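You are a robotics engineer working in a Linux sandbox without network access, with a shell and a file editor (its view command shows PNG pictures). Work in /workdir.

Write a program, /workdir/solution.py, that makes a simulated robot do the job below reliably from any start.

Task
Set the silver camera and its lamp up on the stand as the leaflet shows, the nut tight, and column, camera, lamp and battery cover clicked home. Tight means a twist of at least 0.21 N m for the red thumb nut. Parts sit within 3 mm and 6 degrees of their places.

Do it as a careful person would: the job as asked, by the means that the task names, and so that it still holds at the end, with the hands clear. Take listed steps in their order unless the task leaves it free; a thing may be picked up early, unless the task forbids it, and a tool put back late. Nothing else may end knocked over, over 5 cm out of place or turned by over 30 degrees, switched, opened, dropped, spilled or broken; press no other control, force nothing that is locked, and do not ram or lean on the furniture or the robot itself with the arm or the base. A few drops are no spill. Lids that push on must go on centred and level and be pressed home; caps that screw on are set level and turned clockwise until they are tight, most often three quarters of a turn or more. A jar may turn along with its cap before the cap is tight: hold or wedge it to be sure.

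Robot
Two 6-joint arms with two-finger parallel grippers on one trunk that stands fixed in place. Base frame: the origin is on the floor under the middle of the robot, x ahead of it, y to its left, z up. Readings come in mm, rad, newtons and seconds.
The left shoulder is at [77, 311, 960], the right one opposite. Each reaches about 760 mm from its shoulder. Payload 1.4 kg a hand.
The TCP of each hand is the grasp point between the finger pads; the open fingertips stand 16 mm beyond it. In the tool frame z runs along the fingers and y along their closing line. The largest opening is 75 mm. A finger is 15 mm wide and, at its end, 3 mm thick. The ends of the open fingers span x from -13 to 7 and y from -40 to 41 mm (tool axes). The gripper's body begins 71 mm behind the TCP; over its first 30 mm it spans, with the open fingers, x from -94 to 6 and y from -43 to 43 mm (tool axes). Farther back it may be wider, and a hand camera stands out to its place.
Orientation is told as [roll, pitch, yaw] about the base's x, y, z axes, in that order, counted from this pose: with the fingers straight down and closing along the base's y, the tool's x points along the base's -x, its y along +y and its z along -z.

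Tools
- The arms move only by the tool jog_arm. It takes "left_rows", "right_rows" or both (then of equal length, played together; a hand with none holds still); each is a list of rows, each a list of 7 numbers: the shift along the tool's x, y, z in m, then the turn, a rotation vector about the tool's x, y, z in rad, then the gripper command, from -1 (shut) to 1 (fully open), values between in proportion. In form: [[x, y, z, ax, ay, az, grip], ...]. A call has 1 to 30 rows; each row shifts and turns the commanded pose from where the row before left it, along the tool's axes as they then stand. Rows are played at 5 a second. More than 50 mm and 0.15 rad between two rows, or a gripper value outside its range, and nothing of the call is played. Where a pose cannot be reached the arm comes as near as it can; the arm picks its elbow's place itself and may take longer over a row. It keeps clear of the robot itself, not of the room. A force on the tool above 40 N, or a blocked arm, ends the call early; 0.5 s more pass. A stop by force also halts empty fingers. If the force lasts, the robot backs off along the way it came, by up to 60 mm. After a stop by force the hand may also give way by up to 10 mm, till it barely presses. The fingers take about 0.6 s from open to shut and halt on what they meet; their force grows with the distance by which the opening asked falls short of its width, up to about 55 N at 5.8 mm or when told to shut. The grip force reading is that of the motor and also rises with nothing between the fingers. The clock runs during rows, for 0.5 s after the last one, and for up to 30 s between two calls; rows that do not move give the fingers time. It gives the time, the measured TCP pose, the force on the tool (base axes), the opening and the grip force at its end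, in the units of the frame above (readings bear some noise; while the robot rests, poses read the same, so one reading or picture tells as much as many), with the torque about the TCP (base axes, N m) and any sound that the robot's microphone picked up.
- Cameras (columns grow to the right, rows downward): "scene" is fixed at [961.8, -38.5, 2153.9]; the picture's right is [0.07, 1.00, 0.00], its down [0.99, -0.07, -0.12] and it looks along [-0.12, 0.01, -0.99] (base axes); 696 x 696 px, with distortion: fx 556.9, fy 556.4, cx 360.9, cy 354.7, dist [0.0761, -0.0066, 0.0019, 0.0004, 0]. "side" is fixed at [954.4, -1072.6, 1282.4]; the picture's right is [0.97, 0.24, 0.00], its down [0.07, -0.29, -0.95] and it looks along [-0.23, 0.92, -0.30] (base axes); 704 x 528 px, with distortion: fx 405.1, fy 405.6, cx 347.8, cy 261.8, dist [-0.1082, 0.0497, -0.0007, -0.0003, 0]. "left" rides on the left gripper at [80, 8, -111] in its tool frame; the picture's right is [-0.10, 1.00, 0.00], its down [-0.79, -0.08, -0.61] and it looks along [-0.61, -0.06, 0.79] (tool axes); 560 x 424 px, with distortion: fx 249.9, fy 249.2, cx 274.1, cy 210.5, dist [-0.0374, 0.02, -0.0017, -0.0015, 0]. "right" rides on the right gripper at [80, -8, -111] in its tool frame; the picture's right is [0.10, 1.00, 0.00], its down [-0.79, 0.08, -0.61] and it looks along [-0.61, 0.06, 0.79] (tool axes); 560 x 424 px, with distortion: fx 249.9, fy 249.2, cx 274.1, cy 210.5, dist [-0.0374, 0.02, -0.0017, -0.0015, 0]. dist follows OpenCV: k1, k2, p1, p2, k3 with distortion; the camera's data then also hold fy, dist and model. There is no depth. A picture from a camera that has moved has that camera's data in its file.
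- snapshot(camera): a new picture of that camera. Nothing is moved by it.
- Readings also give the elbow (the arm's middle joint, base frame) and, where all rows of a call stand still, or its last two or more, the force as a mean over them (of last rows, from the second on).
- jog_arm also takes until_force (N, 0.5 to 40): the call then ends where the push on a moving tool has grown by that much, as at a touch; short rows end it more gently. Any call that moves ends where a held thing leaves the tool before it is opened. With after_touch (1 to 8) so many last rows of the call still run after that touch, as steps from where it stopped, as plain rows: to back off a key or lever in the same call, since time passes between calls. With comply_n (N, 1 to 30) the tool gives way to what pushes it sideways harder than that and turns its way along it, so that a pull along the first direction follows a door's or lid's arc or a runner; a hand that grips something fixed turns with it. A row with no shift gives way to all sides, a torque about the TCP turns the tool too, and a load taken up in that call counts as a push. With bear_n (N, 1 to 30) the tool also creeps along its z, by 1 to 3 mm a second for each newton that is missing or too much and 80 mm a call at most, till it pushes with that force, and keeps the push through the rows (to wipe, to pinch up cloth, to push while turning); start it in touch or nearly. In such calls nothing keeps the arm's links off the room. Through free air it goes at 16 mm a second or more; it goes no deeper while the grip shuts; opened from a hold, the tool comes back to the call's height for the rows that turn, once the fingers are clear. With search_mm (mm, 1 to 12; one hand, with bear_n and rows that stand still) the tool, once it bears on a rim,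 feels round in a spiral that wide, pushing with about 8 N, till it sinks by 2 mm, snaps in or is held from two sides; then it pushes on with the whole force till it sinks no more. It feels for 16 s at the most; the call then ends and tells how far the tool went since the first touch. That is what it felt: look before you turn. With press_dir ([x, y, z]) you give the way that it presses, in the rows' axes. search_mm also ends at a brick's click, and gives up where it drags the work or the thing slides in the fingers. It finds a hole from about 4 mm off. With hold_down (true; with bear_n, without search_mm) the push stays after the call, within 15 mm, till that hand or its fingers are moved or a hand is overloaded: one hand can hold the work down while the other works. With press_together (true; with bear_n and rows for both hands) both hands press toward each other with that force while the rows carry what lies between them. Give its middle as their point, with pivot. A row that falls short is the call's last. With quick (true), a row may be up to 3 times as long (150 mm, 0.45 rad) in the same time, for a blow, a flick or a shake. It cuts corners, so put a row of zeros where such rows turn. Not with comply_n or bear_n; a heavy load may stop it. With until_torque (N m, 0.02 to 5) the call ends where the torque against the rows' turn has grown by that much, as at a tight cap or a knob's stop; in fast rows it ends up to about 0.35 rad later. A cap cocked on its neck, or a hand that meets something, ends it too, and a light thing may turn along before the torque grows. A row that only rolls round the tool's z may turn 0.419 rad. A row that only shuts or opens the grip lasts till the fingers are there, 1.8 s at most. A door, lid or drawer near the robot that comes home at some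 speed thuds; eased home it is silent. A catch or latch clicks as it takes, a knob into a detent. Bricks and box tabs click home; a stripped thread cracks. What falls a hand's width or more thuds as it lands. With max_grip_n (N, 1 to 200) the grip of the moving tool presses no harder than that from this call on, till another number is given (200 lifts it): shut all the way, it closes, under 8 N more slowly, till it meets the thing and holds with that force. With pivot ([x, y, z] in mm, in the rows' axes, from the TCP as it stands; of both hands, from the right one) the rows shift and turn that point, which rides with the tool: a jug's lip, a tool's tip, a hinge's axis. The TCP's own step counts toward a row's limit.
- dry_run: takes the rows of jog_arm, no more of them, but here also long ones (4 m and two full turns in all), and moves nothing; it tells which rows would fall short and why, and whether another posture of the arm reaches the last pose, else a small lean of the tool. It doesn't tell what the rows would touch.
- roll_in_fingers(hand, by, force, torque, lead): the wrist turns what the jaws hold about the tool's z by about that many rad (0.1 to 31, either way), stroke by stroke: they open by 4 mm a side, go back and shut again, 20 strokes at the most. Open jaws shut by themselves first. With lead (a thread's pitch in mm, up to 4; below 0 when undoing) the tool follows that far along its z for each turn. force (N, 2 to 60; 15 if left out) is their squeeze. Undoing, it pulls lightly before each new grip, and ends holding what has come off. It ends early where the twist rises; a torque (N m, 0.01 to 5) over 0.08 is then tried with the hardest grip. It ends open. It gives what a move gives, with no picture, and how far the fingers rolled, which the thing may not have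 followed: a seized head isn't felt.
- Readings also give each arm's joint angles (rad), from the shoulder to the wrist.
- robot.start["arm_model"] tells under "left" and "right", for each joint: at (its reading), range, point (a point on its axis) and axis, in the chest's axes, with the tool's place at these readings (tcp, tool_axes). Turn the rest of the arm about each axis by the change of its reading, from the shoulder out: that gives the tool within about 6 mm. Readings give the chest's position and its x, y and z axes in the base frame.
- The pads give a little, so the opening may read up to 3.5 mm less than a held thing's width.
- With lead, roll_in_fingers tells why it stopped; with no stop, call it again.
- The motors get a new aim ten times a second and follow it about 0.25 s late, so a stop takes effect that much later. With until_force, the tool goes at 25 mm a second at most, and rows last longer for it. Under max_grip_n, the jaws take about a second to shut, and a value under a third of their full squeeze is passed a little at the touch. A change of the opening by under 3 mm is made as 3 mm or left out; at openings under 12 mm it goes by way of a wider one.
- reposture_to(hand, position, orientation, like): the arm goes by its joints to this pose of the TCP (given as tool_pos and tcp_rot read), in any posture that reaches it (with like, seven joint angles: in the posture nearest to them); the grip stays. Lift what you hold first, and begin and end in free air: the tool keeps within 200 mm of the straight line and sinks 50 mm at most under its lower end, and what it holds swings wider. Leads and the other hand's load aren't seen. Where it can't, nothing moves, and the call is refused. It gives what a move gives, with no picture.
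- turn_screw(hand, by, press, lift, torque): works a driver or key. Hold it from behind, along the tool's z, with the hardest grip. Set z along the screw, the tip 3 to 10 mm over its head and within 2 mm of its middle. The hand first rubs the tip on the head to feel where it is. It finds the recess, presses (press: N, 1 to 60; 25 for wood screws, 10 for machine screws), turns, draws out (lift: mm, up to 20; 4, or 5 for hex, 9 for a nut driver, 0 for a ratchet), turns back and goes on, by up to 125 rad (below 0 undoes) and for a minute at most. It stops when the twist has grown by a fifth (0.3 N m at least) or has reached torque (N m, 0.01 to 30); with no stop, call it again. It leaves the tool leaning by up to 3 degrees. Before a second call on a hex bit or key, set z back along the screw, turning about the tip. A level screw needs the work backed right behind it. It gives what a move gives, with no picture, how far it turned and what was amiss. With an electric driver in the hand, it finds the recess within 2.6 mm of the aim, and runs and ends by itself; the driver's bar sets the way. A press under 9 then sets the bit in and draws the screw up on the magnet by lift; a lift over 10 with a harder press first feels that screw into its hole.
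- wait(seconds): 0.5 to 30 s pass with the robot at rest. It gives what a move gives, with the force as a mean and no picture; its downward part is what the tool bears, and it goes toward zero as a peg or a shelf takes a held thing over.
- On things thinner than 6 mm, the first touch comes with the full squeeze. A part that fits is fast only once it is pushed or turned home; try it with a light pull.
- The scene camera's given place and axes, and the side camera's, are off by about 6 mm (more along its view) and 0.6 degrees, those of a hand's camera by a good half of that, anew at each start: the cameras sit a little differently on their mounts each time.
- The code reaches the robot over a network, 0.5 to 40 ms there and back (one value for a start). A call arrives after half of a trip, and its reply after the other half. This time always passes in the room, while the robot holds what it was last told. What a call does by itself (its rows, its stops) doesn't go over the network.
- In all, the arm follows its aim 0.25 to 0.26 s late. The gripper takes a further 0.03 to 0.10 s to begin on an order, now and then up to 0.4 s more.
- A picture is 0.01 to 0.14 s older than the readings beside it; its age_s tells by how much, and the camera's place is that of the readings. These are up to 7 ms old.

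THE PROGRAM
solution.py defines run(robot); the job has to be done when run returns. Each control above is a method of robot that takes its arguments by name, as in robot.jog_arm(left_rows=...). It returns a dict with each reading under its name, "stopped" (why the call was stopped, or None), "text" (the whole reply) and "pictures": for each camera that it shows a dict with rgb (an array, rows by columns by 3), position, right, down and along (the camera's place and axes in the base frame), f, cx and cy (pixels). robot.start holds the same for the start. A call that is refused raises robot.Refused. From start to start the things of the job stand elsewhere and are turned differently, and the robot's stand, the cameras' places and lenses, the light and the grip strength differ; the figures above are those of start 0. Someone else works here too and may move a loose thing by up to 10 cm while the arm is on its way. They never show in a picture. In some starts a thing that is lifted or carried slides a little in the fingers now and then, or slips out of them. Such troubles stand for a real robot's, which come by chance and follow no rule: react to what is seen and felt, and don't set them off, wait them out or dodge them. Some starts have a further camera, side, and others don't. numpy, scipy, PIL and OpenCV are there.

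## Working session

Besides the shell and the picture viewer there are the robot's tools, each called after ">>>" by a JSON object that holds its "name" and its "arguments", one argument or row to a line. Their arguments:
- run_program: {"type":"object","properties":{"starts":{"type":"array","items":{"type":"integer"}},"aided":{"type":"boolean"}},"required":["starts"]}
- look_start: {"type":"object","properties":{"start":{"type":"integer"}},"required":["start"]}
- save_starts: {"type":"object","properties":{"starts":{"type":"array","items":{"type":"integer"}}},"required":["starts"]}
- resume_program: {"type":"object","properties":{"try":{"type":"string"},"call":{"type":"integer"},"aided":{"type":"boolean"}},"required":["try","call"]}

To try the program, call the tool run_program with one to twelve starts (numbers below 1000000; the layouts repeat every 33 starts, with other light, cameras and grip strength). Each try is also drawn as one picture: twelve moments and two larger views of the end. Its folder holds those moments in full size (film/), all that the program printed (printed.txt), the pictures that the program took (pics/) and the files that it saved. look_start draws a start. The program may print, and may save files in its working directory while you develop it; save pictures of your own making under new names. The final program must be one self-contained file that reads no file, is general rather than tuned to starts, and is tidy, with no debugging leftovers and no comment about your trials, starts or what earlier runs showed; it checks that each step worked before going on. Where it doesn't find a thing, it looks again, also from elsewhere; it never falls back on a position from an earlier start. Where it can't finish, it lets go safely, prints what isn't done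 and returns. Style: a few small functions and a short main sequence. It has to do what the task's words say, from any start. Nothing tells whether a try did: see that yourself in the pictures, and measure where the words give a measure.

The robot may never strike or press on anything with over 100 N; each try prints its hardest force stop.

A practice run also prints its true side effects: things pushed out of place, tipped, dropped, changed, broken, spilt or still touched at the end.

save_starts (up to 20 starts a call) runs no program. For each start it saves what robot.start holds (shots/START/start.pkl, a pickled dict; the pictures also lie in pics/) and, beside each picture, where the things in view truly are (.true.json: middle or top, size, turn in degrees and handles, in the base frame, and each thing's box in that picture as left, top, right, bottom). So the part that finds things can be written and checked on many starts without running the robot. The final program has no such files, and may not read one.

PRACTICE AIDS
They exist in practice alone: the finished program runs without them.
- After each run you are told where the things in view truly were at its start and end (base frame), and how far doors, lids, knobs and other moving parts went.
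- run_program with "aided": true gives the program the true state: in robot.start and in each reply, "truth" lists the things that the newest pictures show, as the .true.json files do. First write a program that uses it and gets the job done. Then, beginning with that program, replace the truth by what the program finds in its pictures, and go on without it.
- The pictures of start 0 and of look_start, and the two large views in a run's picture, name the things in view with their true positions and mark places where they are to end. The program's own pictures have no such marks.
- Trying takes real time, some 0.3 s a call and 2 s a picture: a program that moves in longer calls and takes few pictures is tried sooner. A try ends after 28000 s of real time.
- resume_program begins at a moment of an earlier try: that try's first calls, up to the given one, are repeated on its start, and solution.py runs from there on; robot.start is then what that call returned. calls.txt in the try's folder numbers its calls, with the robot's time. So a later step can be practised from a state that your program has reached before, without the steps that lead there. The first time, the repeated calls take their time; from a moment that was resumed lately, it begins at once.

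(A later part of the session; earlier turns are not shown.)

View /workdir/v/a.png

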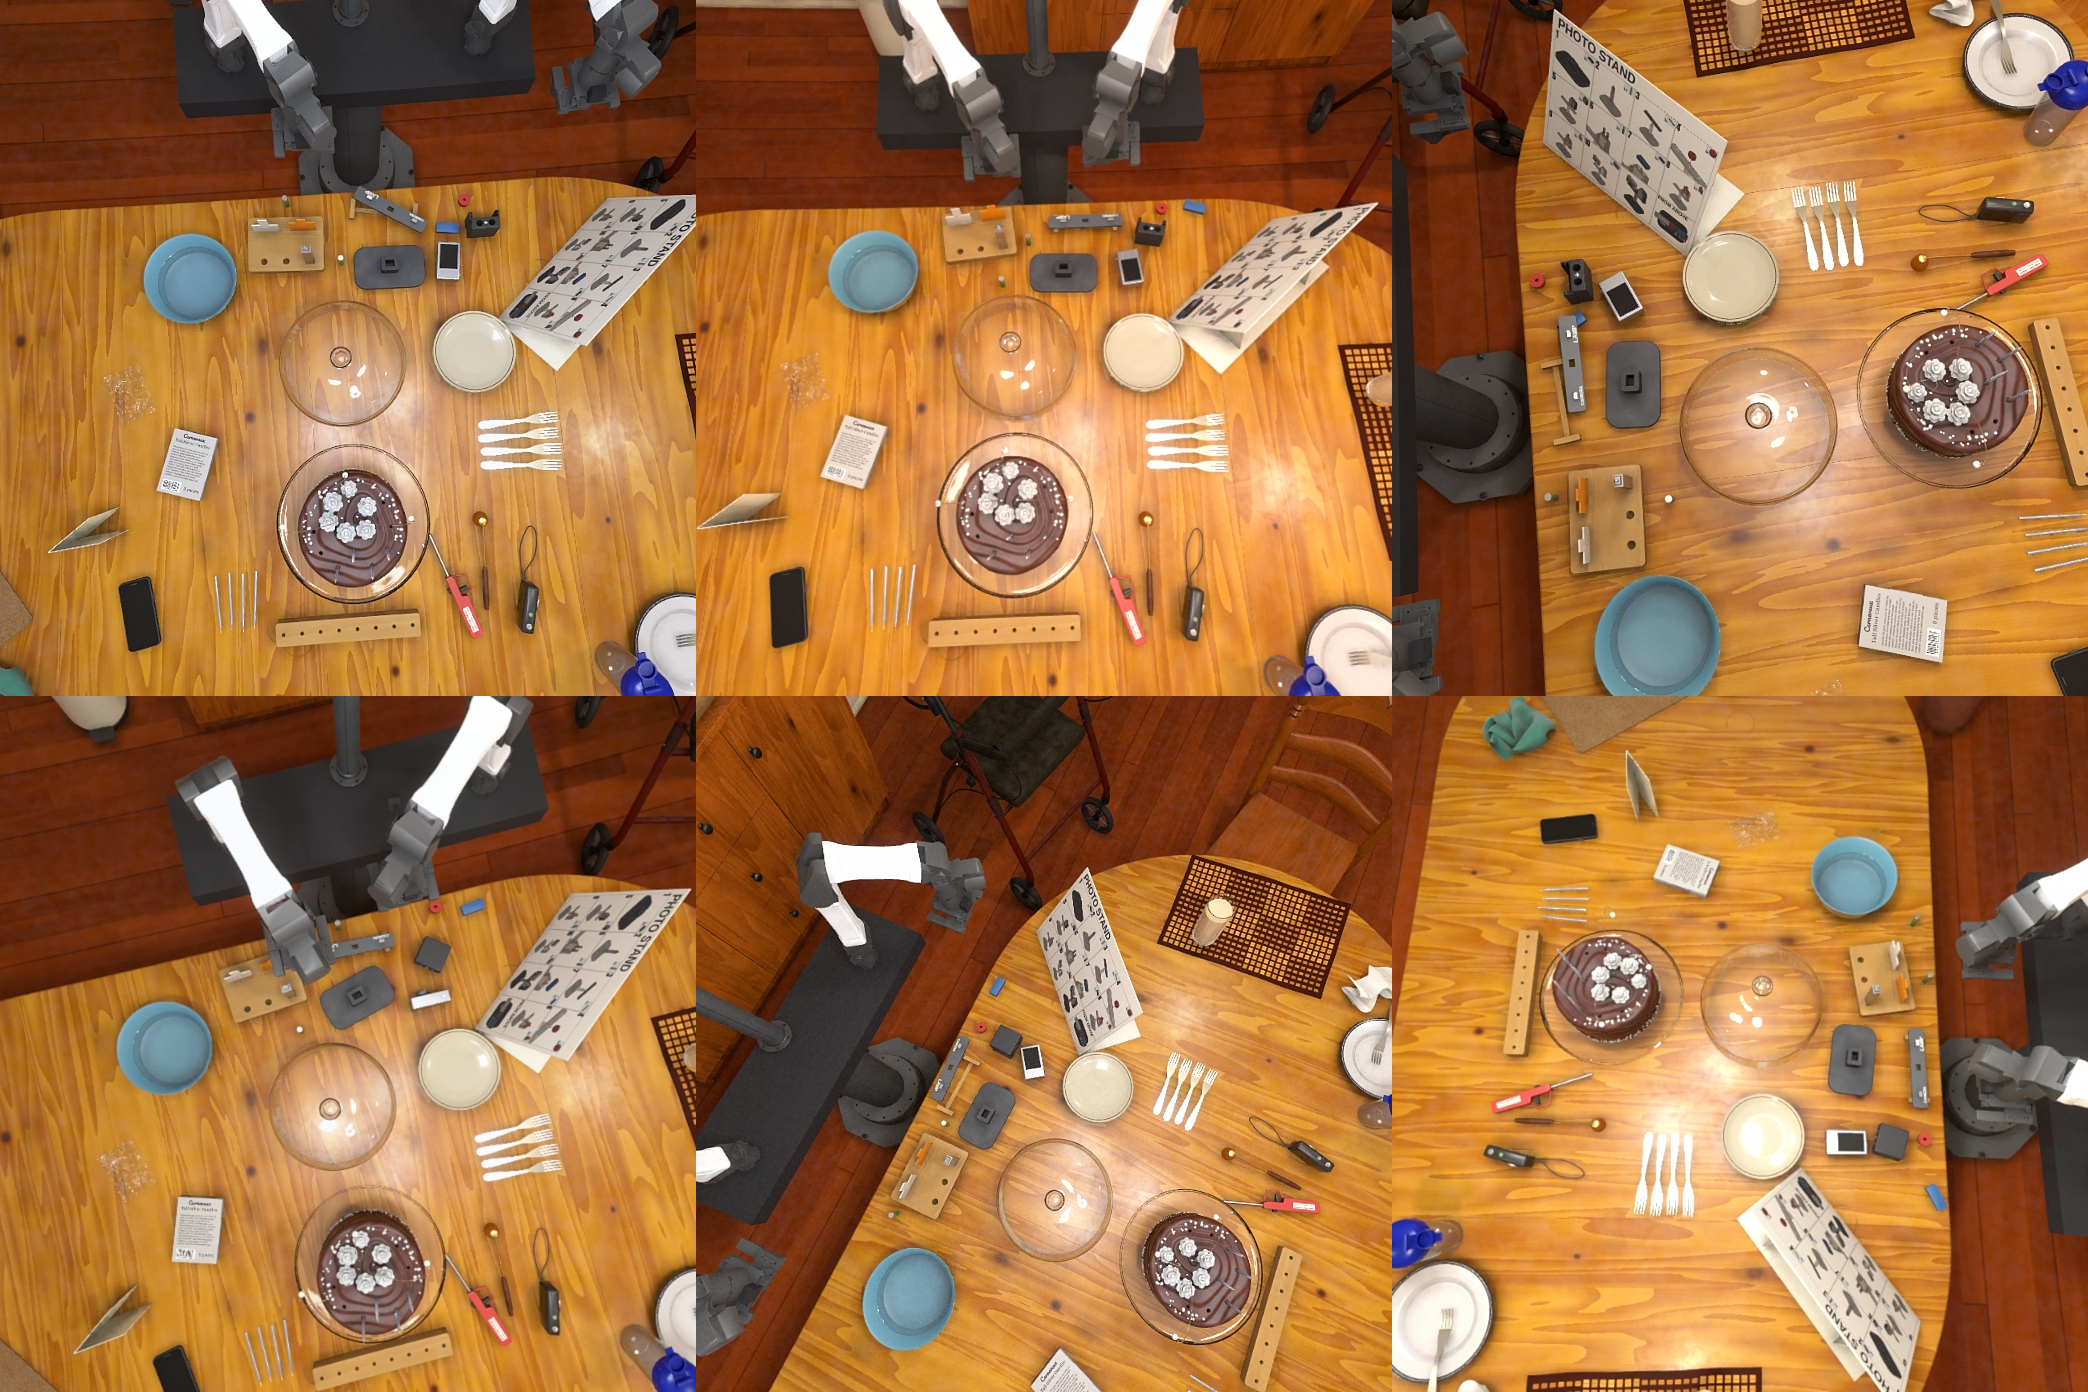

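```bash
cd /workdir; cat > tab.py <<'E'
import pickle,json,glob
def truth(s):
    out={}
    for f in glob.glob(f'shots/{s}/pics/*.true.json'):
        for x in json.load(open(f))['things']:
            out[(x['name'],tuple(x['centre']))]=x
    return list(out.values())
if __name__=='__main__':
  for s in range(34):
    t=truth(s)
    def g(n,full=True):
        r=[x for x in t if x['name']==n]
        return ' '.join('%d,%d,%d/%d/%d'%(*x['centre'],x['yaw'],x['tilt']) if full else '%d,%d/%d'%(*x['centre'][:2],x['tilt']) for x in r)
    print(s,'F',g('photo stand foot'),'B',g('camera bracket'),'C',g('silver camera'),'L',g('black photo lamp'),'cov',g('blue battery cover'),'N',g('red thumb nut',0),'bat',g('green battery',0),'col',g('square column',0))
E
python3 tab.py
```

```text
0 F 577,52,782/-91/0 B 431,65,782/-122/0 C 581,198,782/173/90 L 492,290,795/-90/0 cov 486,208,766/82/0 N 418,255/0 bat 392,-198/0 556,-68/0 col 549,-147/0
1 F 527,48,782/-92/0 B 385,112,782/-90/0 C 532,220,782/7/90 L 431,281,795/-100/0 cov 348,414,766/-109/0 N 351,323/0 bat 557,-115/0 438,-43/0 col 452,-111/0
2 F 582,-101,782/-96/0 B 465,-43,779/90/14 C 579,78,782/-68/90 L 494,125,795/-90/0 cov 469,45,767/30/0 N 407,147/0 bat 407,-302/0 631,-340/0 col 555,-298/0
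3 F 473,-109,782/-75/0 B 349,-84,782/-93/0 C 520,62,790/-90/0 L 418,98,784/52/90 cov 320,231,766/-85/0 N 298,138/0 bat 287,-112/0 521,-266/0 col 428,-268/0
4 F 555,42,782/-93/0 B 397,122,768/-87/0 C 612,229,782/124/90 L 514,255,784/-93/90 cov 412,404,766/-94/0 N 425,267/0 bat 449,-291/0 462,-27/0 col 533,-106/0
5 F 588,41,782/-96/0 B 430,60,782/-89/0 C 611,251,782/-179/90 L 506,244,784/74/90 cov 398,368,766/117/0 N 420,234/0 bat 423,-334/0 397,-174/0 col 548,-108/0
6 F 403,43,782/77/0 B 258,47,782/85/0 C 466,209,782/119/90 L 347,282,795/-87/0 cov 263,260,766/146/0 N 332,187/0 bat 484,-277/0 429,-232/0 col 372,-109/0
7 F 516,20,782/-102/0 B 362,30,777/-86/34 C 544,203,782/0/90 L 432,216,795/-117/0 cov 352,280,766/107/0 N 339,200/0 bat 369,-352/0 330,-126/0 col 499,-148/0
8 F 511,58,782/-80/0 B 368,78,782/-94/0 C 537,244,790/-90/0 L 468,281,795/-97/0 cov 354,329,766/85/0 N 394,252/0 bat 582,-73/0 366,-298/0 col 486,-115/0
9 F 511,8,782/-78/0 B 380,-21,782/-85/0 C 524,180,782/89/90 L 446,231,795/-88/0 cov 366,191,766/-46/0 N 590,142/0 bat 457,-117/0 357,-185/0 col 516,-187/0
10 F 519,-92,782/-101/0 B 397,-103,782/-84/0 C 541,89,782/-152/90 L 442,140,795/-90/0 cov 351,249,766/65/0 N 448,57/0 bat 507,-217/0 504,-438/0 col 483,-282/0
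11 F 533,-102,782/-93/0 B 397,-23,782/-107/0 C 566,97,790/-67/0 L 434,132,795/-95/0 cov 498,85,766/88/0 N 356,148/0 bat 580,-267/0 373,-195/0 col 484,-272/0
12 F 513,71,782/-86/0 B 376,99,782/-80/0 C 568,233,782/75/90 L 428,260,784/2/90 cov 359,359,766/90/0 N 500,250/0 bat 436,-293/0 530,-271/0 col 556,-99/0
13 F 439,112,782/-92/0 B 288,124,780/132/6 C 461,286,790/-69/0 L 279,283,795/-86/0 cov 248,408,766/-144/0 N 376,291/0 bat 479,-40/0 258,-122/0 col 399,-90/0
14 F 528,28,782/-90/0 B 389,54,782/-95/0 C 547,198,782/-176/90 L 442,290,795/-90/0 cov 358,252,766/-142/0 N 453,209/0 bat 560,-204/0 372,-318/0 col 486,-115/0
15 F 418,-65,782/-71/0 B 251,52,777/92/31 C 471,105,790/-98/0 L 336,100,784/-155/90 cov 244,248,766/-100/0 N 480,-287/0 bat 479,-192/0 244,-262/0 col 399,-280/0
16 F 437,20,782/-85/0 B 276,-1,782/-87/0 C 463,193,790/-85/0 L 395,235,795/-93/0 cov 281,199,766/-115/0 N 365,145/0 bat 357,-127/0 320,-130/0 col 350,-200/0
17 F 502,100,782/-94/0 B 381,107,782/-91/0 C 545,278,782/56/90 L 379,332,795/-107/0 cov 349,434,766/-63/0 N 401,247/0 bat 338,-127/0 572,-132/0 col 486,-67/0
18 F 540,31,782/-93/0 B 381,63,778/-124/5 C 545,225,782/136/90 L 380,223,784/-6/90 cov 351,393,766/-81/0 N 338,296/0 bat 416,-297/0 329,-119/90 col 486,-115/0
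19 F 505,39,782/-92/0 B 391,60,782/-90/0 C 519,232,782/76/90 L 420,228,784/167/90 cov 338,192,766/103/0 N 339,304/0 bat 546,-256/0 348,-78/0 col 486,-115/0
20 F 541,-84,782/-90/0 B 429,-98,782/-85/0 C 624,85,782/84/90 L 451,116,795/-81/0 cov 550,73,766/-114/0 N 405,36/0 bat 504,-441/0 584,-198/0 col 512,-254/0
21 F 529,49,782/-89/0 B 365,34,782/-115/0 C 559,186,782/-172/90 L 410,218,784/-93/90 cov 360,310,766/-114/0 N 339,190/0 bat 329,-147/0 546,-104/0 col 487,-138/0
22 F 403,-15,782/-98/0 B 278,28,782/-96/0 C 453,187,790/-82/0 L 263,186,795/-96/0 cov 251,292,766/-91/0 N 356,118/0 bat 246,-100/0 461,-183/0 col 372,-182/0
23 F 529,-6,782/-87/0 B 404,60,782/-95/0 C 575,207,790/-87/0 L 459,239,795/-90/0 cov 360,283,766/90/0 N 487,144/0 bat 438,-68/0 567,-242/0 col 459,-155/0
24 F 492,-65,782/-87/0 B 339,-8,768/-95/0 C 538,103,782/-14/90 L 380,183,795/-94/0 cov 362,270,766/-111/0 N 585,-161/0 bat 362,-338/0 592,-212/0 col 507,-245/0
25 F 509,48,782/-80/0 B 364,98,782/-90/0 C 575,233,782/-89/90 L 481,205,784/10/90 cov 353,383,766/74/0 N 374,238/0 bat 358,-226/0 551,-75/0 col 501,-143/0
26 F 517,-10,782/-100/0 B 402,-19,782/-88/0 C 556,170,782/89/90 L 459,157,784/121/90 cov 366,174,766/-75/0 N 350,317/0 bat 348,-301/0 584,-293/0 col 474,-180/0
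27 F 534,-15,782/-81/0 B 368,16,782/-93/0 C 532,168,782/1/90 L 435,233,795/-101/0 cov 354,363,766/96/0 N 358,192/0 bat 515,-343/0 592,-289/0 col 486,-165/0
28 F 480,-97,782/-90/0 B 365,-55,780/82/4 C 527,87,782/87/90 L 396,123,795/-92/0 cov 317,89,766/166/0 N 283,-81/0 bat 527,-232/0 398,-204/0 col 442,-282/0
29 F 542,-29,782/-91/0 B 441,-40,782/-90/0 C 634,150,790/-90/0 L 413,164,784/21/90 cov 521,142,766/89/0 N 441,95/0 bat 386,-214/0 616,-226/0 col 546,-238/0
30 F 522,14,782/-93/0 B 379,3,782/-82/0 C 568,188,790/-86/0 L 425,237,795/-87/0 cov 337,175,766/-94/0 N 392,157/0 bat 547,-333/0 536,-123/0 col 461,-159/0
31 F 522,-12,782/-102/0 B 382,40,782/-104/0 C 584,171,790/-85/0 L 459,234,795/-75/0 cov 386,198,766/71/0 N 492,147/0 bat 350,-327/0 565,-343/0 col 486,-165/0
32 F 506,-58,782/-91/0 B 391,-40,782/-90/0 C 559,120,782/74/90 L 457,150,784/-172/90 cov 368,235,766/-111/0 N 378,121/0 bat 590,-81/0 356,-176/0 col 544,-234/0
33 F 577,52,782/-91/0 B 431,65,782/-122/0 C 581,198,782/173/90 L 492,290,795/-90/0 cov 486,208,766/82/0 N 418,255/0 bat 392,-198/0 556,-68/0 col 549,-147/0
```

>>> {"name": "look_start", "arguments": {
  "start": 3
}}

```text
time_s: 0.0
left_tool_pos: [270.9, 33.5, 978.9]
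left_tcp_rot: [0.002, -0.012, -0.012]
left_wrist_force: [-0.3, -1.2, -0.5]
left_wrist_torque: [-0.02, 0.01, 0.0]
left_gripper_width: 75.0
left_finger_force: 0.0
left_joint angles: [0.813, 0.37, 0.0, 1.386, 1.377, 1.58, 0.799]
left_elbow: [138.9, 216.0, 1206.0]
right_tool_pos: [339.4, -201.3, 977.5]
right_tcp_rot: [0.011, 0.002, 0.009]
right_wrist_force: [0.5, -0.6, -0.1]
right_wrist_torque: [-0.04, 0.01, 0.03]
right_gripper_width: 75.0
right_finger_force: 0.2
right_joint angles: [0.293, 0.251, 0.0, 1.552, 1.337, 1.56, 0.283]
right_elbow: [142.1, -275.1, 1215.9]
chest position: [-0.0, 0.2, 960.1]
chest axes: [[1.0, 0.0, 0.0], [0.0, 1.0, 0.0], [0.0, 0.0, 1.0]]
pictures: runs/003_start3/pics/000_scene.png, runs/003_start3/pics/000_right.png, runs/003_start3/pics/000_left.png, runs/003_start3/pics/000_side.png
```

```bash
cd /workdir; python3 -c "
import cv2,numpy as np
a=cv2.imread('shots/2/pics/000_scene.png')[0:350,100:450]
b=cv2.imread('shots/0/pics/000_side.png')[170:345,260:435]
cv2.imwrite('v/a.png',np.hstack([cv2.resize(a,(900,900),interpolation=cv2.INTER_CUBIC),cv2.resize(b,(900,900),interpolation=cv2.INTER_CUBIC)]))
"
```

```text
(no output)
```

View /workdir/v/a.png

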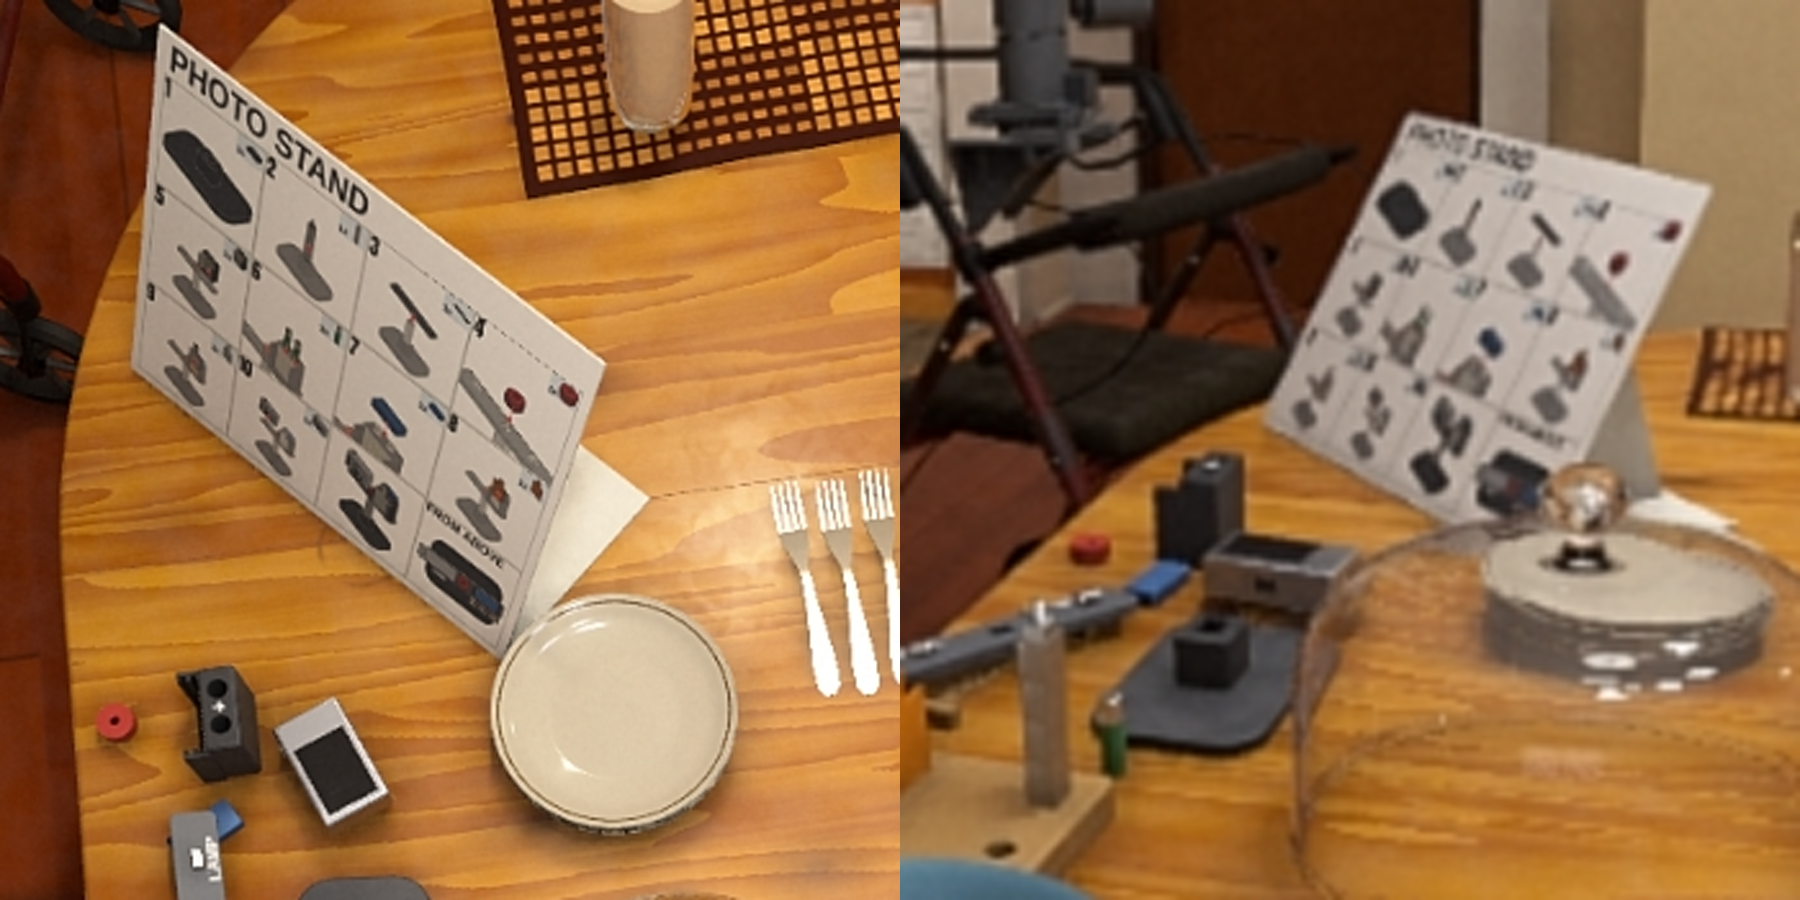

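```bash
cd /workdir; cat > base.py <<'E'
import numpy as np, cv2, pickle, time, os
from scipy.spatial.transform import Rotation as Rot
R0=np.diag([-1.,1,-1])
def rpy2R(r): return Rot.from_euler('xyz',r).as_matrix()@R0
def R2rpy(R): return Rot.from_matrix(R@R0).as_euler('xyz')
def rv(v): return Rot.from_rotvec(v).as_matrix()
def Rz(a): return rv([0,0,a])
def Ry(a): return rv([0,a,0])
def Rx(a): return rv([a,0,0])
def logR(R): return Rot.from_matrix(R).as_rotvec()
D=np.pi/180
np.set_printoptions(precision=2,suppress=True,linewidth=200)
class Arm:
    def __init__(s,robot,side):
        s.r=robot; s.side=side; s.upd(robot.start); s.cp=s.p.copy(); s.cR=s.R.copy(); s.g=1.
    def upd(s,d):
        s.d=d; k=s.side+'_'
        s.p=np.array(d[k+'tool_pos']); s.R=rpy2R(d[k+'tcp_rot']); s.F=np.array(d[k+'wrist_force']); s.T=np.array(d[k+'wrist_torque'])
        s.w=d[k+'gripper_width']; s.q=np.array(d[k+'joint angles']); s.ff=d[k+'finger_force']
    def rows(s,p,R,step=30,astep=.14,g=None):
        g=s.g if g is None else g
        w=logR(s.cR.T@R); dp=np.array(p)-s.cp
        n=int(max(1,np.ceil(np.linalg.norm(dp)/step),np.ceil(np.linalg.norm(w)/astep)))
        return [list((s.cR@rv(w*i/n)).T@dp/n/1000)+list(w/n)+[g] for i in range(n)]
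    def move(s,p,R=None,step=30,astep=.14,g=None,hold=0,**kw):
        R=s.cR if R is None else R
        rows=s.rows(p,R,step,astep,g); s.g=rows[0][6]
        rows+=[[0]*6+[s.g]]*hold
        for i in range(0,len(rows),30):
            d=s.r.jog_arm(**{s.side+'_rows':[[float(x) for x in r] for r in rows[i:i+30]]},**kw); s.upd(d)
            if d['stopped']: print('STOP',d['stopped']); break
        s.cp=np.array(p,float); s.cR=R
        return d
    def show(s,tag=''):
        print(tag,s.side,'t',s.d['time_s'],'p',s.p,'err',s.p-s.cp,'aerr',logR(s.R@s.cR.T)/D,'F',s.F,'T',s.T,'w',s.w,'q',s.q)
E
cat > solution.py <<'E'
import sys; sys.path.insert(0,'/workdir')
from base import *
def run(robot):
    print(os.getcwd(), [x for x in dir(robot) if x[0]!='_'])
    L=Arm(robot,'left')
    d=L.move([300,300,1050],R0); L.show(); print(d['text']); print(list(d['pictures']))
    d=robot.snapshot(camera='left'); print(d['text'])
    n=np.array([-np.sin(47*D),-np.cos(47*D),0]); u=np.array([np.cos(47*D),-np.sin(47*D),0])
    c=np.array([655,529,893.])
    R=Rz(43*D)@Ry(-15*D)@R0
    for du,dn,dz in [(0,260,90),(-110,190,130),(0,190,130),(110,190,130),(110,220,50),(0,220,50),(-110,220,50)]:
        cam=c+du*u+dn*n+[0,0,dz+100]
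        p=cam-R@[80,8,-111]
        d=L.move(p,R,hold=2); L.show()
        robot.snapshot(camera='left')
E
```

```text
(no output)
```

>>> {"name": "run_program", "arguments": {
  "starts": [0],
  "aided": true
}}

```text
start 0: the program ran to its end; ended at 12 s after 16 calls; force stops 0; side effects: none; picture: runs/004_start0/film.png
truly, at the start (base frame, mm): photo stand foot middle [577.0, 52.0, 782.0], turned -91.0 degrees; camera bracket middle [431.0, 65.0, 782.0], turned -122.0 degrees; green battery middle [392.0, -198.0, 785.0], turned -26.0 degrees; green battery middle [556.0, -68.0, 785.0], turned 138.0 degrees; amber filter middle [467.0, -158.0, 807.0], turned -93.0 degrees; white diffuser middle [467.0, -248.0, 816.0], turned -93.0 degrees; square column middle [549.0, -147.0, 831.0], turned -93.0 degrees; red thumb nut middle [418.0, 255.0, 768.0], turned 34.0 degrees; silver camera middle [581.0, 198.0, 782.0], turned 173.0 degrees; black photo lamp middle [492.0, 290.0, 795.0], turned -90.0 degrees; blue battery cover middle [486.0, 208.0, 766.0], turned 82.0 degrees; camera parts holder middle [502.0, -205.0, 771.0], turned -93.0 degrees; bracket rest middle [430.0, 48.0, 767.0], turned -99.0 degrees; photo stand leaflet middle [655.0, 529.0, 893.0], turned -47.0 degrees
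truly, at the end (base frame, mm): photo stand foot middle [577.0, 52.0, 782.0], turned -91.0 degrees; camera bracket middle [431.0, 65.0, 782.0], turned -122.0 degrees; green battery middle [392.0, -198.0, 785.0], turned -26.0 degrees; green battery middle [556.0, -68.0, 785.0], turned 138.0 degrees; amber filter middle [467.0, -158.0, 807.0], turned -93.0 degrees; white diffuser middle [467.0, -248.0, 816.0], turned -93.0 degrees; square column middle [549.0, -147.0, 831.0], turned -93.0 degrees; red thumb nut middle [418.0, 255.0, 768.0], turned 34.0 degrees; silver camera middle [581.0, 198.0, 782.0], turned 173.0 degrees; black photo lamp middle [492.0, 290.0, 795.0], turned -90.0 degrees; blue battery cover middle [486.0, 208.0, 766.0], turned 82.0 degrees; camera parts holder middle [502.0, -205.0, 771.0], turned -93.0 degrees; bracket rest middle [430.0, 48.0, 767.0], turned -99.0 degrees; photo stand leaflet middle [655.0, 529.0, 893.0], turned -47.0 degrees
/workdir/runs/004_start0 ['Refused', 'start']
 left t 1.9 p [ 293.1  333.1 1026.9] err [ -6.9  33.1 -23.1] aerr [ 0.01  0.97 -1.03] F [ 0.1  0.4 -1.6] T [ 0.02 -0.03 -0.07] w 75.0 q [-0.12  0.05  0.    1.59  1.52  1.57 -0.13]
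time_s: 1.9
left_tool_pos: [293.1, 333.1, 1026.9]
left_tcp_rot: [0.0, 0.017, -0.018]
left_wrist_force: [0.1, 0.4, -1.6]
left_wrist_torque: [0.02, -0.03, -0.07]
left_gripper_width: 75.0
left_finger_force: 0.0
left_joint angles: [-0.115, 0.054, 0.0, 1.587, 1.518, 1.574, -0.131]
left_elbow: [94.1, 303.9, 1223.9]
left hand out of reach, approached as far as the arm can: row 6 (row 6: joint 4 at its end (1 is at the shoulder); short by 10.0 mm and 0.0 rad)
right_tool_pos: [307.3, -123.8, 977.2]
right_tcp_rot: [0.014, 0.005, 0.018]
right_wrist_force: [-0.4, -0.4, -0.7]
right_wrist_torque: [0.03, 0.02, 0.02]
right_gripper_width: 75.0
right_finger_force: 0.2
right_joint angles: [0.539, 0.26, 0.0, 1.541, 1.337, 1.557, 0.522]
right_elbow: [136.0, -255.0, 1214.9]
left joints allow a turn about the tool's z of: [1.571, -1.745]
chest position: [-0.0, 0.1, 960.1]
chest axes: [[1.0, 0.0, 0.0], [0.0, 1.0, 0.0], [0.0, 0.0, 1.0]]
[]
taken
 left t 4.3 p [508.4 431.4 994.5] err [-39.43  13.28  -1.99] aerr [-0.48 -0.11 -7.59] F [-7.4 -2.5 -2.7] T [-0.01 -0.03 -0.07] w 75.0 q [-0.29  0.86  0.    0.52  1.52  1.64  0.32]
 left t 5.1 p [503.1 440.9 994.1] err [ -20.9  -105.41  -42.39] aerr [-0.72  0.43 -5.77] F [-1.8 -0.2  0.4] T [-0.03  0.04 -0.02] w 75.0 q [-0.31  0.86  0.    0.52  1.52  1.65  0.33]
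 left t 6.0 p [506.8 436.6 994.1] err [-92.22 -29.26 -42.39] aerr [-0.66  0.18 -6.2 ] F [-5.9 -2.  -2.8] T [-0.03 -0.03 -0.03] w 75.0 q [-0.3   0.87  0.    0.49  1.54  1.65  0.33]
 left t 6.8 p [509.6 428.  994.3] err [-164.44   42.59  -42.19] aerr [-0.83 -0.04 -6.45] F [-3.8 -1.3 -1.1] T [ 0.    0.03 -0.07] w 75.0 q [-0.28  0.87  0.    0.5   1.53  1.65  0.35]
 left t 8.3 p [484.8 411.1 894.7] err [-167.3    46.15  -61.79] aerr [-1.88  2.6  -6.33] F [5.8 2.  0.5] T [-0.03  0.03 -0.05] w 75.0 q [-0.26  0.67  0.    1.26  1.03  1.65  0.37]
 left t 10.1 p [421.2 497.7 897.7] err [-155.88   52.3   -58.79] aerr [-0.71  2.62 -4.5 ] F [5.8 3.  0.7] T [0.04 0.08 0.08] w 75.0 q [-0.5   0.54  0.    1.45  0.94  1.63  0.17]
 left t 11.9 p [350.7 582.3 898.2] err [-151.36   56.45  -58.29] aerr [-1.24  2.47 -4.51] F [2.  1.  0.1] T [0.   0.05 0.06] w 75.0 q [-0.76  0.51  0.    1.49  0.92  1.56 -0.09]
```

```bash
cd /workdir; ls runs/004_start0 runs/004_start0/*/; cat runs/004_start0/calls.txt | head -5; cat >> base.py <<'E'

class Kin:
    def __init__(s,start,side):
        m=start['arm_model'][side]; I=[0,1,3,4,5,6]; s.I=I
        s.at=np.array(m['at'])[I]; s.rng=np.array(m['range'])[I]
        c=np.array(start['chest position'])
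        s.pt=np.array(m['point'])[I]+c; s.ax=np.array(m['axis'])[I]; s.ax/=np.linalg.norm(s.ax,axis=1)[:,None]
        s.tcp=np.array(m['tcp'])+c; s.R=Rot.from_matrix(np.array(m['tool_axes']).T).as_matrix()
    def fk(s,q,full=False):
        R=np.eye(3); t=np.zeros(3); P=[];A=[]
        for i in range(6):
            P.append(R@s.pt[i]+t); A.append(R@s.ax[i])
            Ri=cv2.Rodrigues(s.ax[i]*(q[i]-s.at[i]))[0]
            t=t+R@(s.pt[i]-Ri@s.pt[i]); R=R@Ri
        p=R@s.tcp+t; Rt=R@s.R
        return (p,Rt,np.array(P),np.array(A)) if full else (p,Rt)
    def ik(s,p,R,q0=None,margin=0.0,it=40):
        q=np.array(s.at if q0 is None else q0,float)
        for _ in range(it):
            pp,RR,P,A=s.fk(q,True)
            e=np.r_[p-pp,200*cv2.Rodrigues(R@RR.T)[0].ravel()]
            if np.linalg.norm(e)<.05: break
            J=np.vstack([np.cross(A,pp-P).T,200*A.T])
            dq=np.linalg.solve(J.T@J+100*np.eye(6),J.T@e)
            dq*=min(1,.4/np.abs(dq).max())
            q=np.clip(q+dq,s.rng[:,0]+margin,s.rng[:,1]-margin)
        return q,np.linalg.norm(e)
E
python3 -c "
from base import *
d=pickle.load(open('shots/0/start.pkl','rb'))
for side in ['left','right']:
  K=Kin(d,side)
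  p,R,P,A=K.fk(np.array([0,0,np.pi/2,0,np.pi/2,0]),True)
  print(p,R,P,A,sep='\n')
K=Kin(d,'left')
print(K.fk([-0.115, 0.054, 1.587, 1.518, 1.574, -0.131]))
print(K.fk([-0.3,0.87,0.49,1.54,1.65,0.33]))
for tilt in [-30,-15,0,10,20,30,45,60,75,90]:
  print('tilt',tilt)
  out=[]
  for r in range(100,760,50):
    zs=[z for z in range(760,1400,10) if K.ik(np.array([60+r,300,z]),Ry(-tilt*D)@R0,[0,.6,1.3,.8-tilt*D,1.57,0])[1]<.5]
    out.append('%d:%s'%(r,'%d-%d'%(zs[0],zs[-1]) if zs else '-'))
  print(' '.join(out))
"

```

```text
runs/004_start0:
calls.txt
film
film.png
pics
printed.txt
solution.py

runs/004_start0/film/:
00_0s.png
01_0s.png
02_5s.png
03_5s.png
04_5s.png
05_5s.png
06_10s.png
07_10s.png
08_10s.png
09_10s.png
10_12s.png
11_12s.png

runs/004_start0/pics/:
000_left.json
000_left.png
000_right.json
000_right.png
000_scene.json
000_scene.png
000_side.json
000_side.png
002_left.json
002_left.png
004_left.json
004_left.png
007_left.json
007_left.png
009_left.json
009_left.png
011_left.json
011_left.png
013_left.json
013_left.png
016_left.json
016_left.png
018_left.json
018_left.png
1 1.9 s jog_arm
2 1.9 s snapshot
3 4.3 s jog_arm
4 4.3 s snapshot
5 5.1 s jog_arm
[ 565.27  300.06 1240.08]
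[[ 0.  0.  1.]
 [-0.  1. -0.]
 [-1. -0.  0.]]
[[  60.    300.1   919.2 ]
 [  80.    300.12  960.1 ]
 [  79.95  300.07 1224.11]
 [ 325.04  300.05 1284.1 ]
 [ 399.01  300.08 1323.51]
 [ 434.26  300.12 1284.06]]
[[ 0.  0. -1.]
 [ 0.  1.  0.]
 [ 0.  1. -0.]
 [ 0.  1. -0.]
 [-0.  0.  1.]
 [-1.  0. -0.]]
[ 565.37 -299.86 1240.04]
[[-0. -0.  1.]
 [ 0.  1.  0.]
 [-1.  0. -0.]]
[[  60.   -299.9   919.2 ]
 [  80.05 -299.88  960.1 ]
 [  79.97 -299.9  1224.12]
 [ 325.01 -299.83 1284.11]
 [ 399.08 -299.85 1323.58]
 [ 434.32 -299.84 1284.09]]
[[ 0.  0.  1.]
 [-0.  1.  0.]
 [-0.  1. -0.]
 [-0.  1. -0.]
 [-0. -0. -1.]
 [ 1.  0. -0.]]
(array([ 292.8 ,  333.3 , 1026.97]), array([[-1.  ,  0.02, -0.02],
       [ 0.02,  1.  ,  0.  ],
       [ 0.02,  0.  , -1.  ]]))
(array([505.57, 436.79, 996.52]), array([[-0.78, -0.6 ,  0.2 ],
       [-0.58,  0.8 ,  0.15],
       [-0.25, -0.  , -0.97]]))
tilt -30
100:760-950 150:760-950 200:760-940 250:760-910 300:760-860 350:760-780 400:- 450:- 500:- 550:- 600:- 650:- 700:- 750:-
tilt -15
100:760-980 150:760-980 200:760-980 250:760-970 300:760-950 350:760-910 400:760-850 450:- 500:- 550:- 600:- 650:- 700:- 750:-
tilt 0
100:760-1000 150:760-1020 200:760-1030 250:760-1030 300:760-1020 350:760-1000 400:760-960 450:760-900 500:- 550:- 600:- 650:- 700:- 750:-
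tilt 10
100:760-1020 150:760-1050 200:760-1060 250:760-1070 300:760-1060 350:760-1050 400:760-1020 450:760-980 500:760-900 550:- 600:- 650:- 700:- 750:-
tilt 20
100:800-1040 150:760-1080 200:760-1100 250:760-1110 300:760-1110 350:760-1100 400:760-1080 450:760-1050 500:760-990 550:760-880 600:- 650:- 700:- 750:-
tilt 30
100:820-1080 150:800-1120 200:760-1140 250:760-1150 300:760-1160 350:760-1150 400:760-1130 450:760-1100 500:760-1060 550:760-980 600:760-860 650:- 700:- 750:-
tilt 45
100:920-1140 150:850-1180 200:840-1210 250:760-1230 300:760-1230 350:760-1220 400:760-1210 450:760-1180 500:760-1140 550:760-1090 600:760-1020 650:760-920 700:- 750:-
tilt 60
100:1010-1230 150:960-1260 200:890-1290 250:880-1300 300:780-1300 350:760-1290 400:760-1280 450:760-1250 500:760-1220 550:760-1180 600:760-1130 650:760-1060 700:760-950 750:-
tilt 75
100:1090-1320 150:1050-1340 200:990-1360 250:940-1370 300:920-1360 350:850-1360 400:820-1340 450:770-1320 500:760-1300 550:760-1260 600:760-1220 650:760-1170 700:760-1090 750:770-940
tilt 90
100:1160-1390 150:1130-1390 200:1080-1390 250:1010-1390 300:1000-1390 350:940-1390 400:930-1390 450:910-1390 500:880-1370 550:820-1340 600:760-1300 650:760-1250 700:760-1180 750:760-1080
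```

```bash
cd /workdir; cat > mont.py <<'E'
import sys,cv2,numpy as np
def mont(files,cols=3,scale=1,rot=False,out='v/a.png',crop=None,label=True):
    ims=[]
    for f in files:
        im=cv2.imread(f) if isinstance(f,str) else f
        if crop: im=im[crop[1]:crop[3],crop[0]:crop[2]]
        if rot: im=im[::-1,::-1]
        im=cv2.resize(im,None,fx=scale,fy=scale,interpolation=cv2.INTER_CUBIC if scale>1 else cv2.INTER_AREA)
        if label and isinstance(f,str): cv2.putText(im,f.split('/')[-1][:-4],(3,14),0,.5,(0,255,0),1)
        ims.append(im)
    h=max(i.shape[0] for i in ims); w=max(i.shape[1] for i in ims)
    ims=[cv2.copyMakeBorder(i,0,h-i.shape[0],0,w-i.shape[1],0) for i in ims]
    while len(ims)%cols: ims.append(np.zeros_like(ims[0]))
    cv2.imwrite(out,np.vstack([np.hstack(ims[i:i+cols]) for i in range(0,len(ims),cols)]))
if __name__=='__main__':
    mont(sys.argv[4:],int(sys.argv[1]),float(sys.argv[2]),sys.argv[3]=='r')
E
python3 mont.py 3 1 r $(ls runs/004_start0/pics/*left.png | tail -6)
```

```text
(no output)
```

View /workdir/v/a.png

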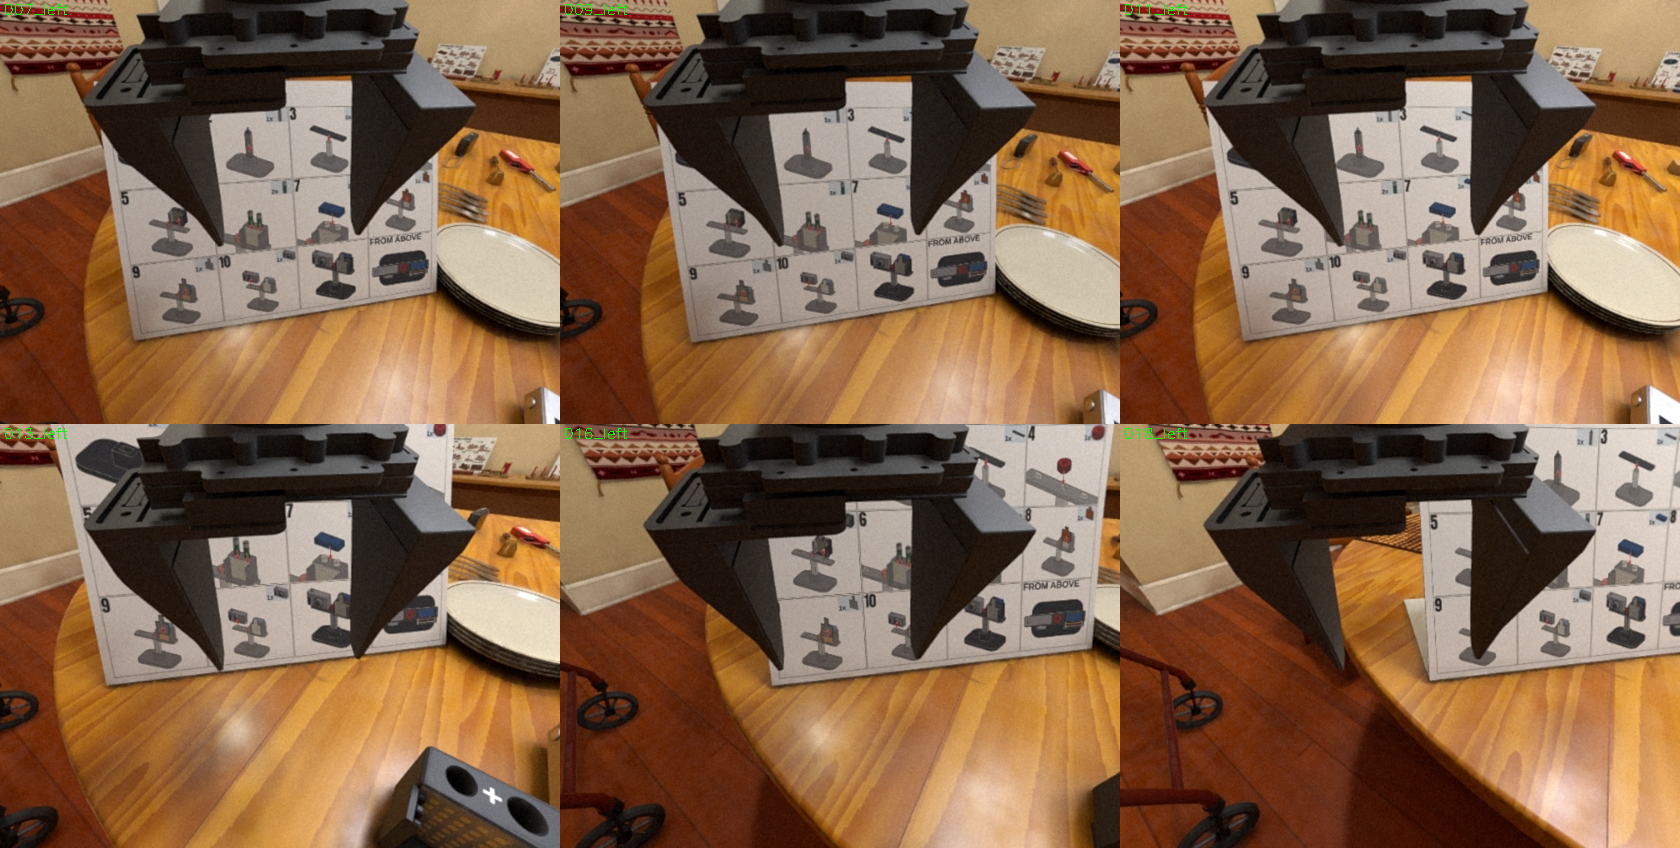

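```bash
cd /workdir; cat > solution.py <<'E'
import sys; sys.path.insert(0,'/workdir')
from base import *
def run(robot):
    L=Arm(robot,'left'); K=Kin(robot.start,'left')
    n=np.array([-np.sin(47*D),-np.cos(47*D),0]); u=np.array([np.cos(47*D),-np.sin(47*D),0])
    c=np.array([655,529,893.])+n*30
    up=np.array([0,0,np.cos(27*D)])-n*np.sin(27*D); nn=n*np.cos(27*D)+[0,0,np.sin(27*D)]
    R=Rz(43*D)@Ry(-38*D)@R0
    L.move([330,420,1000],Rz(30*D)@Ry(-20*D)@R0); L.show()
    for row,cols in [(75,[-150,-50,50,150]),(-10,[150,50,-50,-150]),(-95,[-150,-50,50,150])]:
      for du in cols:
        t=c+du*u+row*up
        p=t+up*55+nn*48
        print(K.ik(p,R,L.q[K.I]))
        d=L.move(p,R,hold=2,until_force=30) if 0 else L.move(p,R,hold=2,step=20); L.show()
        robot.snapshot(camera='left')
E
```

```text
(no output)
```

>>> {"name": "run_program", "arguments": {
  "starts": [0]
}}

```text
start 0: the program ran to its end; ended at 24 s after 25 calls; force stops 0; side effects: none; picture: runs/005_start0/film.png
truly, at the start (base frame, mm): photo stand foot middle [577.0, 52.0, 782.0], turned -91.0 degrees; camera bracket middle [431.0, 65.0, 782.0], turned -122.0 degrees; green battery middle [392.0, -198.0, 785.0], turned -26.0 degrees; green battery middle [556.0, -68.0, 785.0], turned 138.0 degrees; amber filter middle [467.0, -158.0, 807.0], turned -93.0 degrees; white diffuser middle [467.0, -248.0, 816.0], turned -93.0 degrees; square column middle [549.0, -147.0, 831.0], turned -93.0 degrees; red thumb nut middle [418.0, 255.0, 768.0], turned 34.0 degrees; silver camera middle [581.0, 198.0, 782.0], turned 173.0 degrees; black photo lamp middle [492.0, 290.0, 795.0], turned -90.0 degrees; blue battery cover middle [486.0, 208.0, 766.0], turned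 82.0 degrees; camera parts holder middle [502.0, -205.0, 771.0], turned -93.0 degrees; bracket rest middle [430.0, 48.0, 767.0], turned -99.0 degrees; photo stand leaflet middle [655.0, 529.0, 893.0], turned -47.0 degrees
truly, at the end (base frame, mm): photo stand foot middle [577.0, 52.0, 782.0], turned -91.0 degrees; camera bracket middle [431.0, 65.0, 782.0], turned -122.0 degrees; green battery middle [392.0, -198.0, 785.0], turned -26.0 degrees; green battery middle [556.0, -68.0, 785.0], turned 138.0 degrees; amber filter middle [467.0, -158.0, 807.0], turned -93.0 degrees; white diffuser middle [467.0, -248.0, 816.0], turned -93.0 degrees; square column middle [549.0, -147.0, 831.0], turned -93.0 degrees; red thumb nut middle [418.0, 255.0, 768.0], turned 34.0 degrees; silver camera middle [581.0, 198.0, 782.0], turned 173.0 degrees; black photo lamp middle [492.0, 290.0, 795.0], turned -90.0 degrees; blue battery cover middle [486.0, 208.0, 766.0], turned 82.0 degrees; photo stand leaflet middle [655.0, 529.0, 893.0], turned -47.0 degrees; camera parts holder middle [502.0, -205.0, 771.0], turned -93.0 degrees; bracket rest middle [430.0, 48.0, 767.0], turned -99.0 degrees; side plate middle [810.0, 240.0, 789.0], turned -25.0 degrees; side plate middle [810.0, 240.0, 782.0], turned 2.0 degrees
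-0.8 -0.4] T [ 0.02 -0.08 -0.04] w 75.0 q [-0.51  0.96  0.    0.28  1.27  1.69  0.16]
(array([-0.1 ,  1.01,  0.43,  1.01,  1.95,  0.5 ]), np.float64(109.66260922218625))
 left t 7.8 p [ 544.4  573.5 1032.2] err [-202.84  163.58    1.58] aerr [-0.55  0.14 -2.45] F [-1.2 -0.5  1.4] T [ 0.05 -0.04 -0.02] w 75.0 q [-0.49  0.96  0.    0.27  1.27  1.7   0.18]
(array([-0.06,  1.04,  0.58,  0.87,  1.97,  0.54]), np.float64(57.10716314743507))
 left t 9.8 p [512.2 548.3 934.5] err [-206.82  164.7   -20.39] aerr [-2.3   3.27 -2.04] F [ 4.7  3.4 -0.4] T [-0.04  0.06 -0.06] w 75.0 q [-0.47  0.6   0.    1.29  0.68  1.71  0.2 ]
(array([-0.2 ,  1.04,  0.49,  1.  ,  1.9 ,  0.44]), np.float64(17.224041525478214))
 left t 11.8 p [446.6 622.9 934.7] err [-204.22  166.16  -20.19] aerr [-2.19  2.99 -0.3 ] F [4.9 4.1 1.2] T [0.   0.07 0.08] w 75.0 q [-0.69  0.53  0.    1.39  0.62  1.61  0.04]
(array([-0.37,  0.83,  0.85,  0.84,  1.8 ,  0.31]), np.float64(0.018117944143386522))
 left t 13.9 p [378.8 695.2 943.3] err [-203.82  165.33  -11.59] aerr [-1.25  1.83 -0.36] F [-1.6 -2.9 -2.4] T [ 0.08 -0.02  0.1 ] w 75.0 q [-0.91  0.53  0.    1.38  0.61  1.48 -0.14]
(array([-0.57,  0.66,  1.14,  0.69,  1.68,  0.15]), np.float64(0.002866136131184998))
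 left t 16.1 p [312.7 771.9 957. ] err [-201.72  168.89    2.11] aerr [-0.02  1.16 -0.29] F [-2.8 -5.9 -1.9] T [ 0.05 -0.01  0.05] w 75.0 q [-1.12  0.64  0.    1.15  0.74  1.36 -0.31]
(array([-0.55,  0.56,  1.61,  0.32,  1.69,  0.16]), np.float64(0.043738096341559986))
 left t 18.1 p [282.8 740.  860.1] err [-203.4   163.31  -19.05] aerr [-3.19  2.61 -0.6 ] F [ 2.7  4.7 -1.3] T [-0.06  0.04  0.08] w 75.0 q [-1.15  0.6   0.    1.59  0.41  1.34 -0.34]
(array([-0.34,  0.68,  1.4 ,  0.44,  1.82,  0.33]), np.float64(0.0028433296605416053))
 left t 20.1 p [349.8 667.9 863.6] err [-204.6   164.35  -15.55] aerr [-2.59  2.39 -2.33] F [2.6 5.1 0.1] T [-0.01  0.05 -0.08] w 75.0 q [-0.93  0.48  0.    1.77  0.3   1.44 -0.18]
(array([-0.16,  0.91,  0.99,  0.66,  1.92,  0.48]), np.float64(0.026068993885104003))
 left t 22.1 p [415.1 593.3 862.9] err [-207.5   162.88  -16.25] aerr [-2.31  2.72 -2.42] F [ 3.2  3.1 -0.7] T [-0.01  0.05 -0.09] w 75.0 q [-0.69  0.45  0.    1.82  0.27  1.58  0.02]
(array([-0.02,  1.18,  0.5 ,  0.9 ,  1.99,  0.61]), np.float64(22.313217421633073))
 left t 24.1 p [481.8 518.5 877.7] err [-209.    161.22   -1.45] aerr [-0.95  0.78 -2.46] F [-3.6 -1.1  0. ] T [ 0.   -0.05 -0.06] w 75.0 q [-0.44  0.46  0.    1.76  0.3   1.72  0.21]
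```

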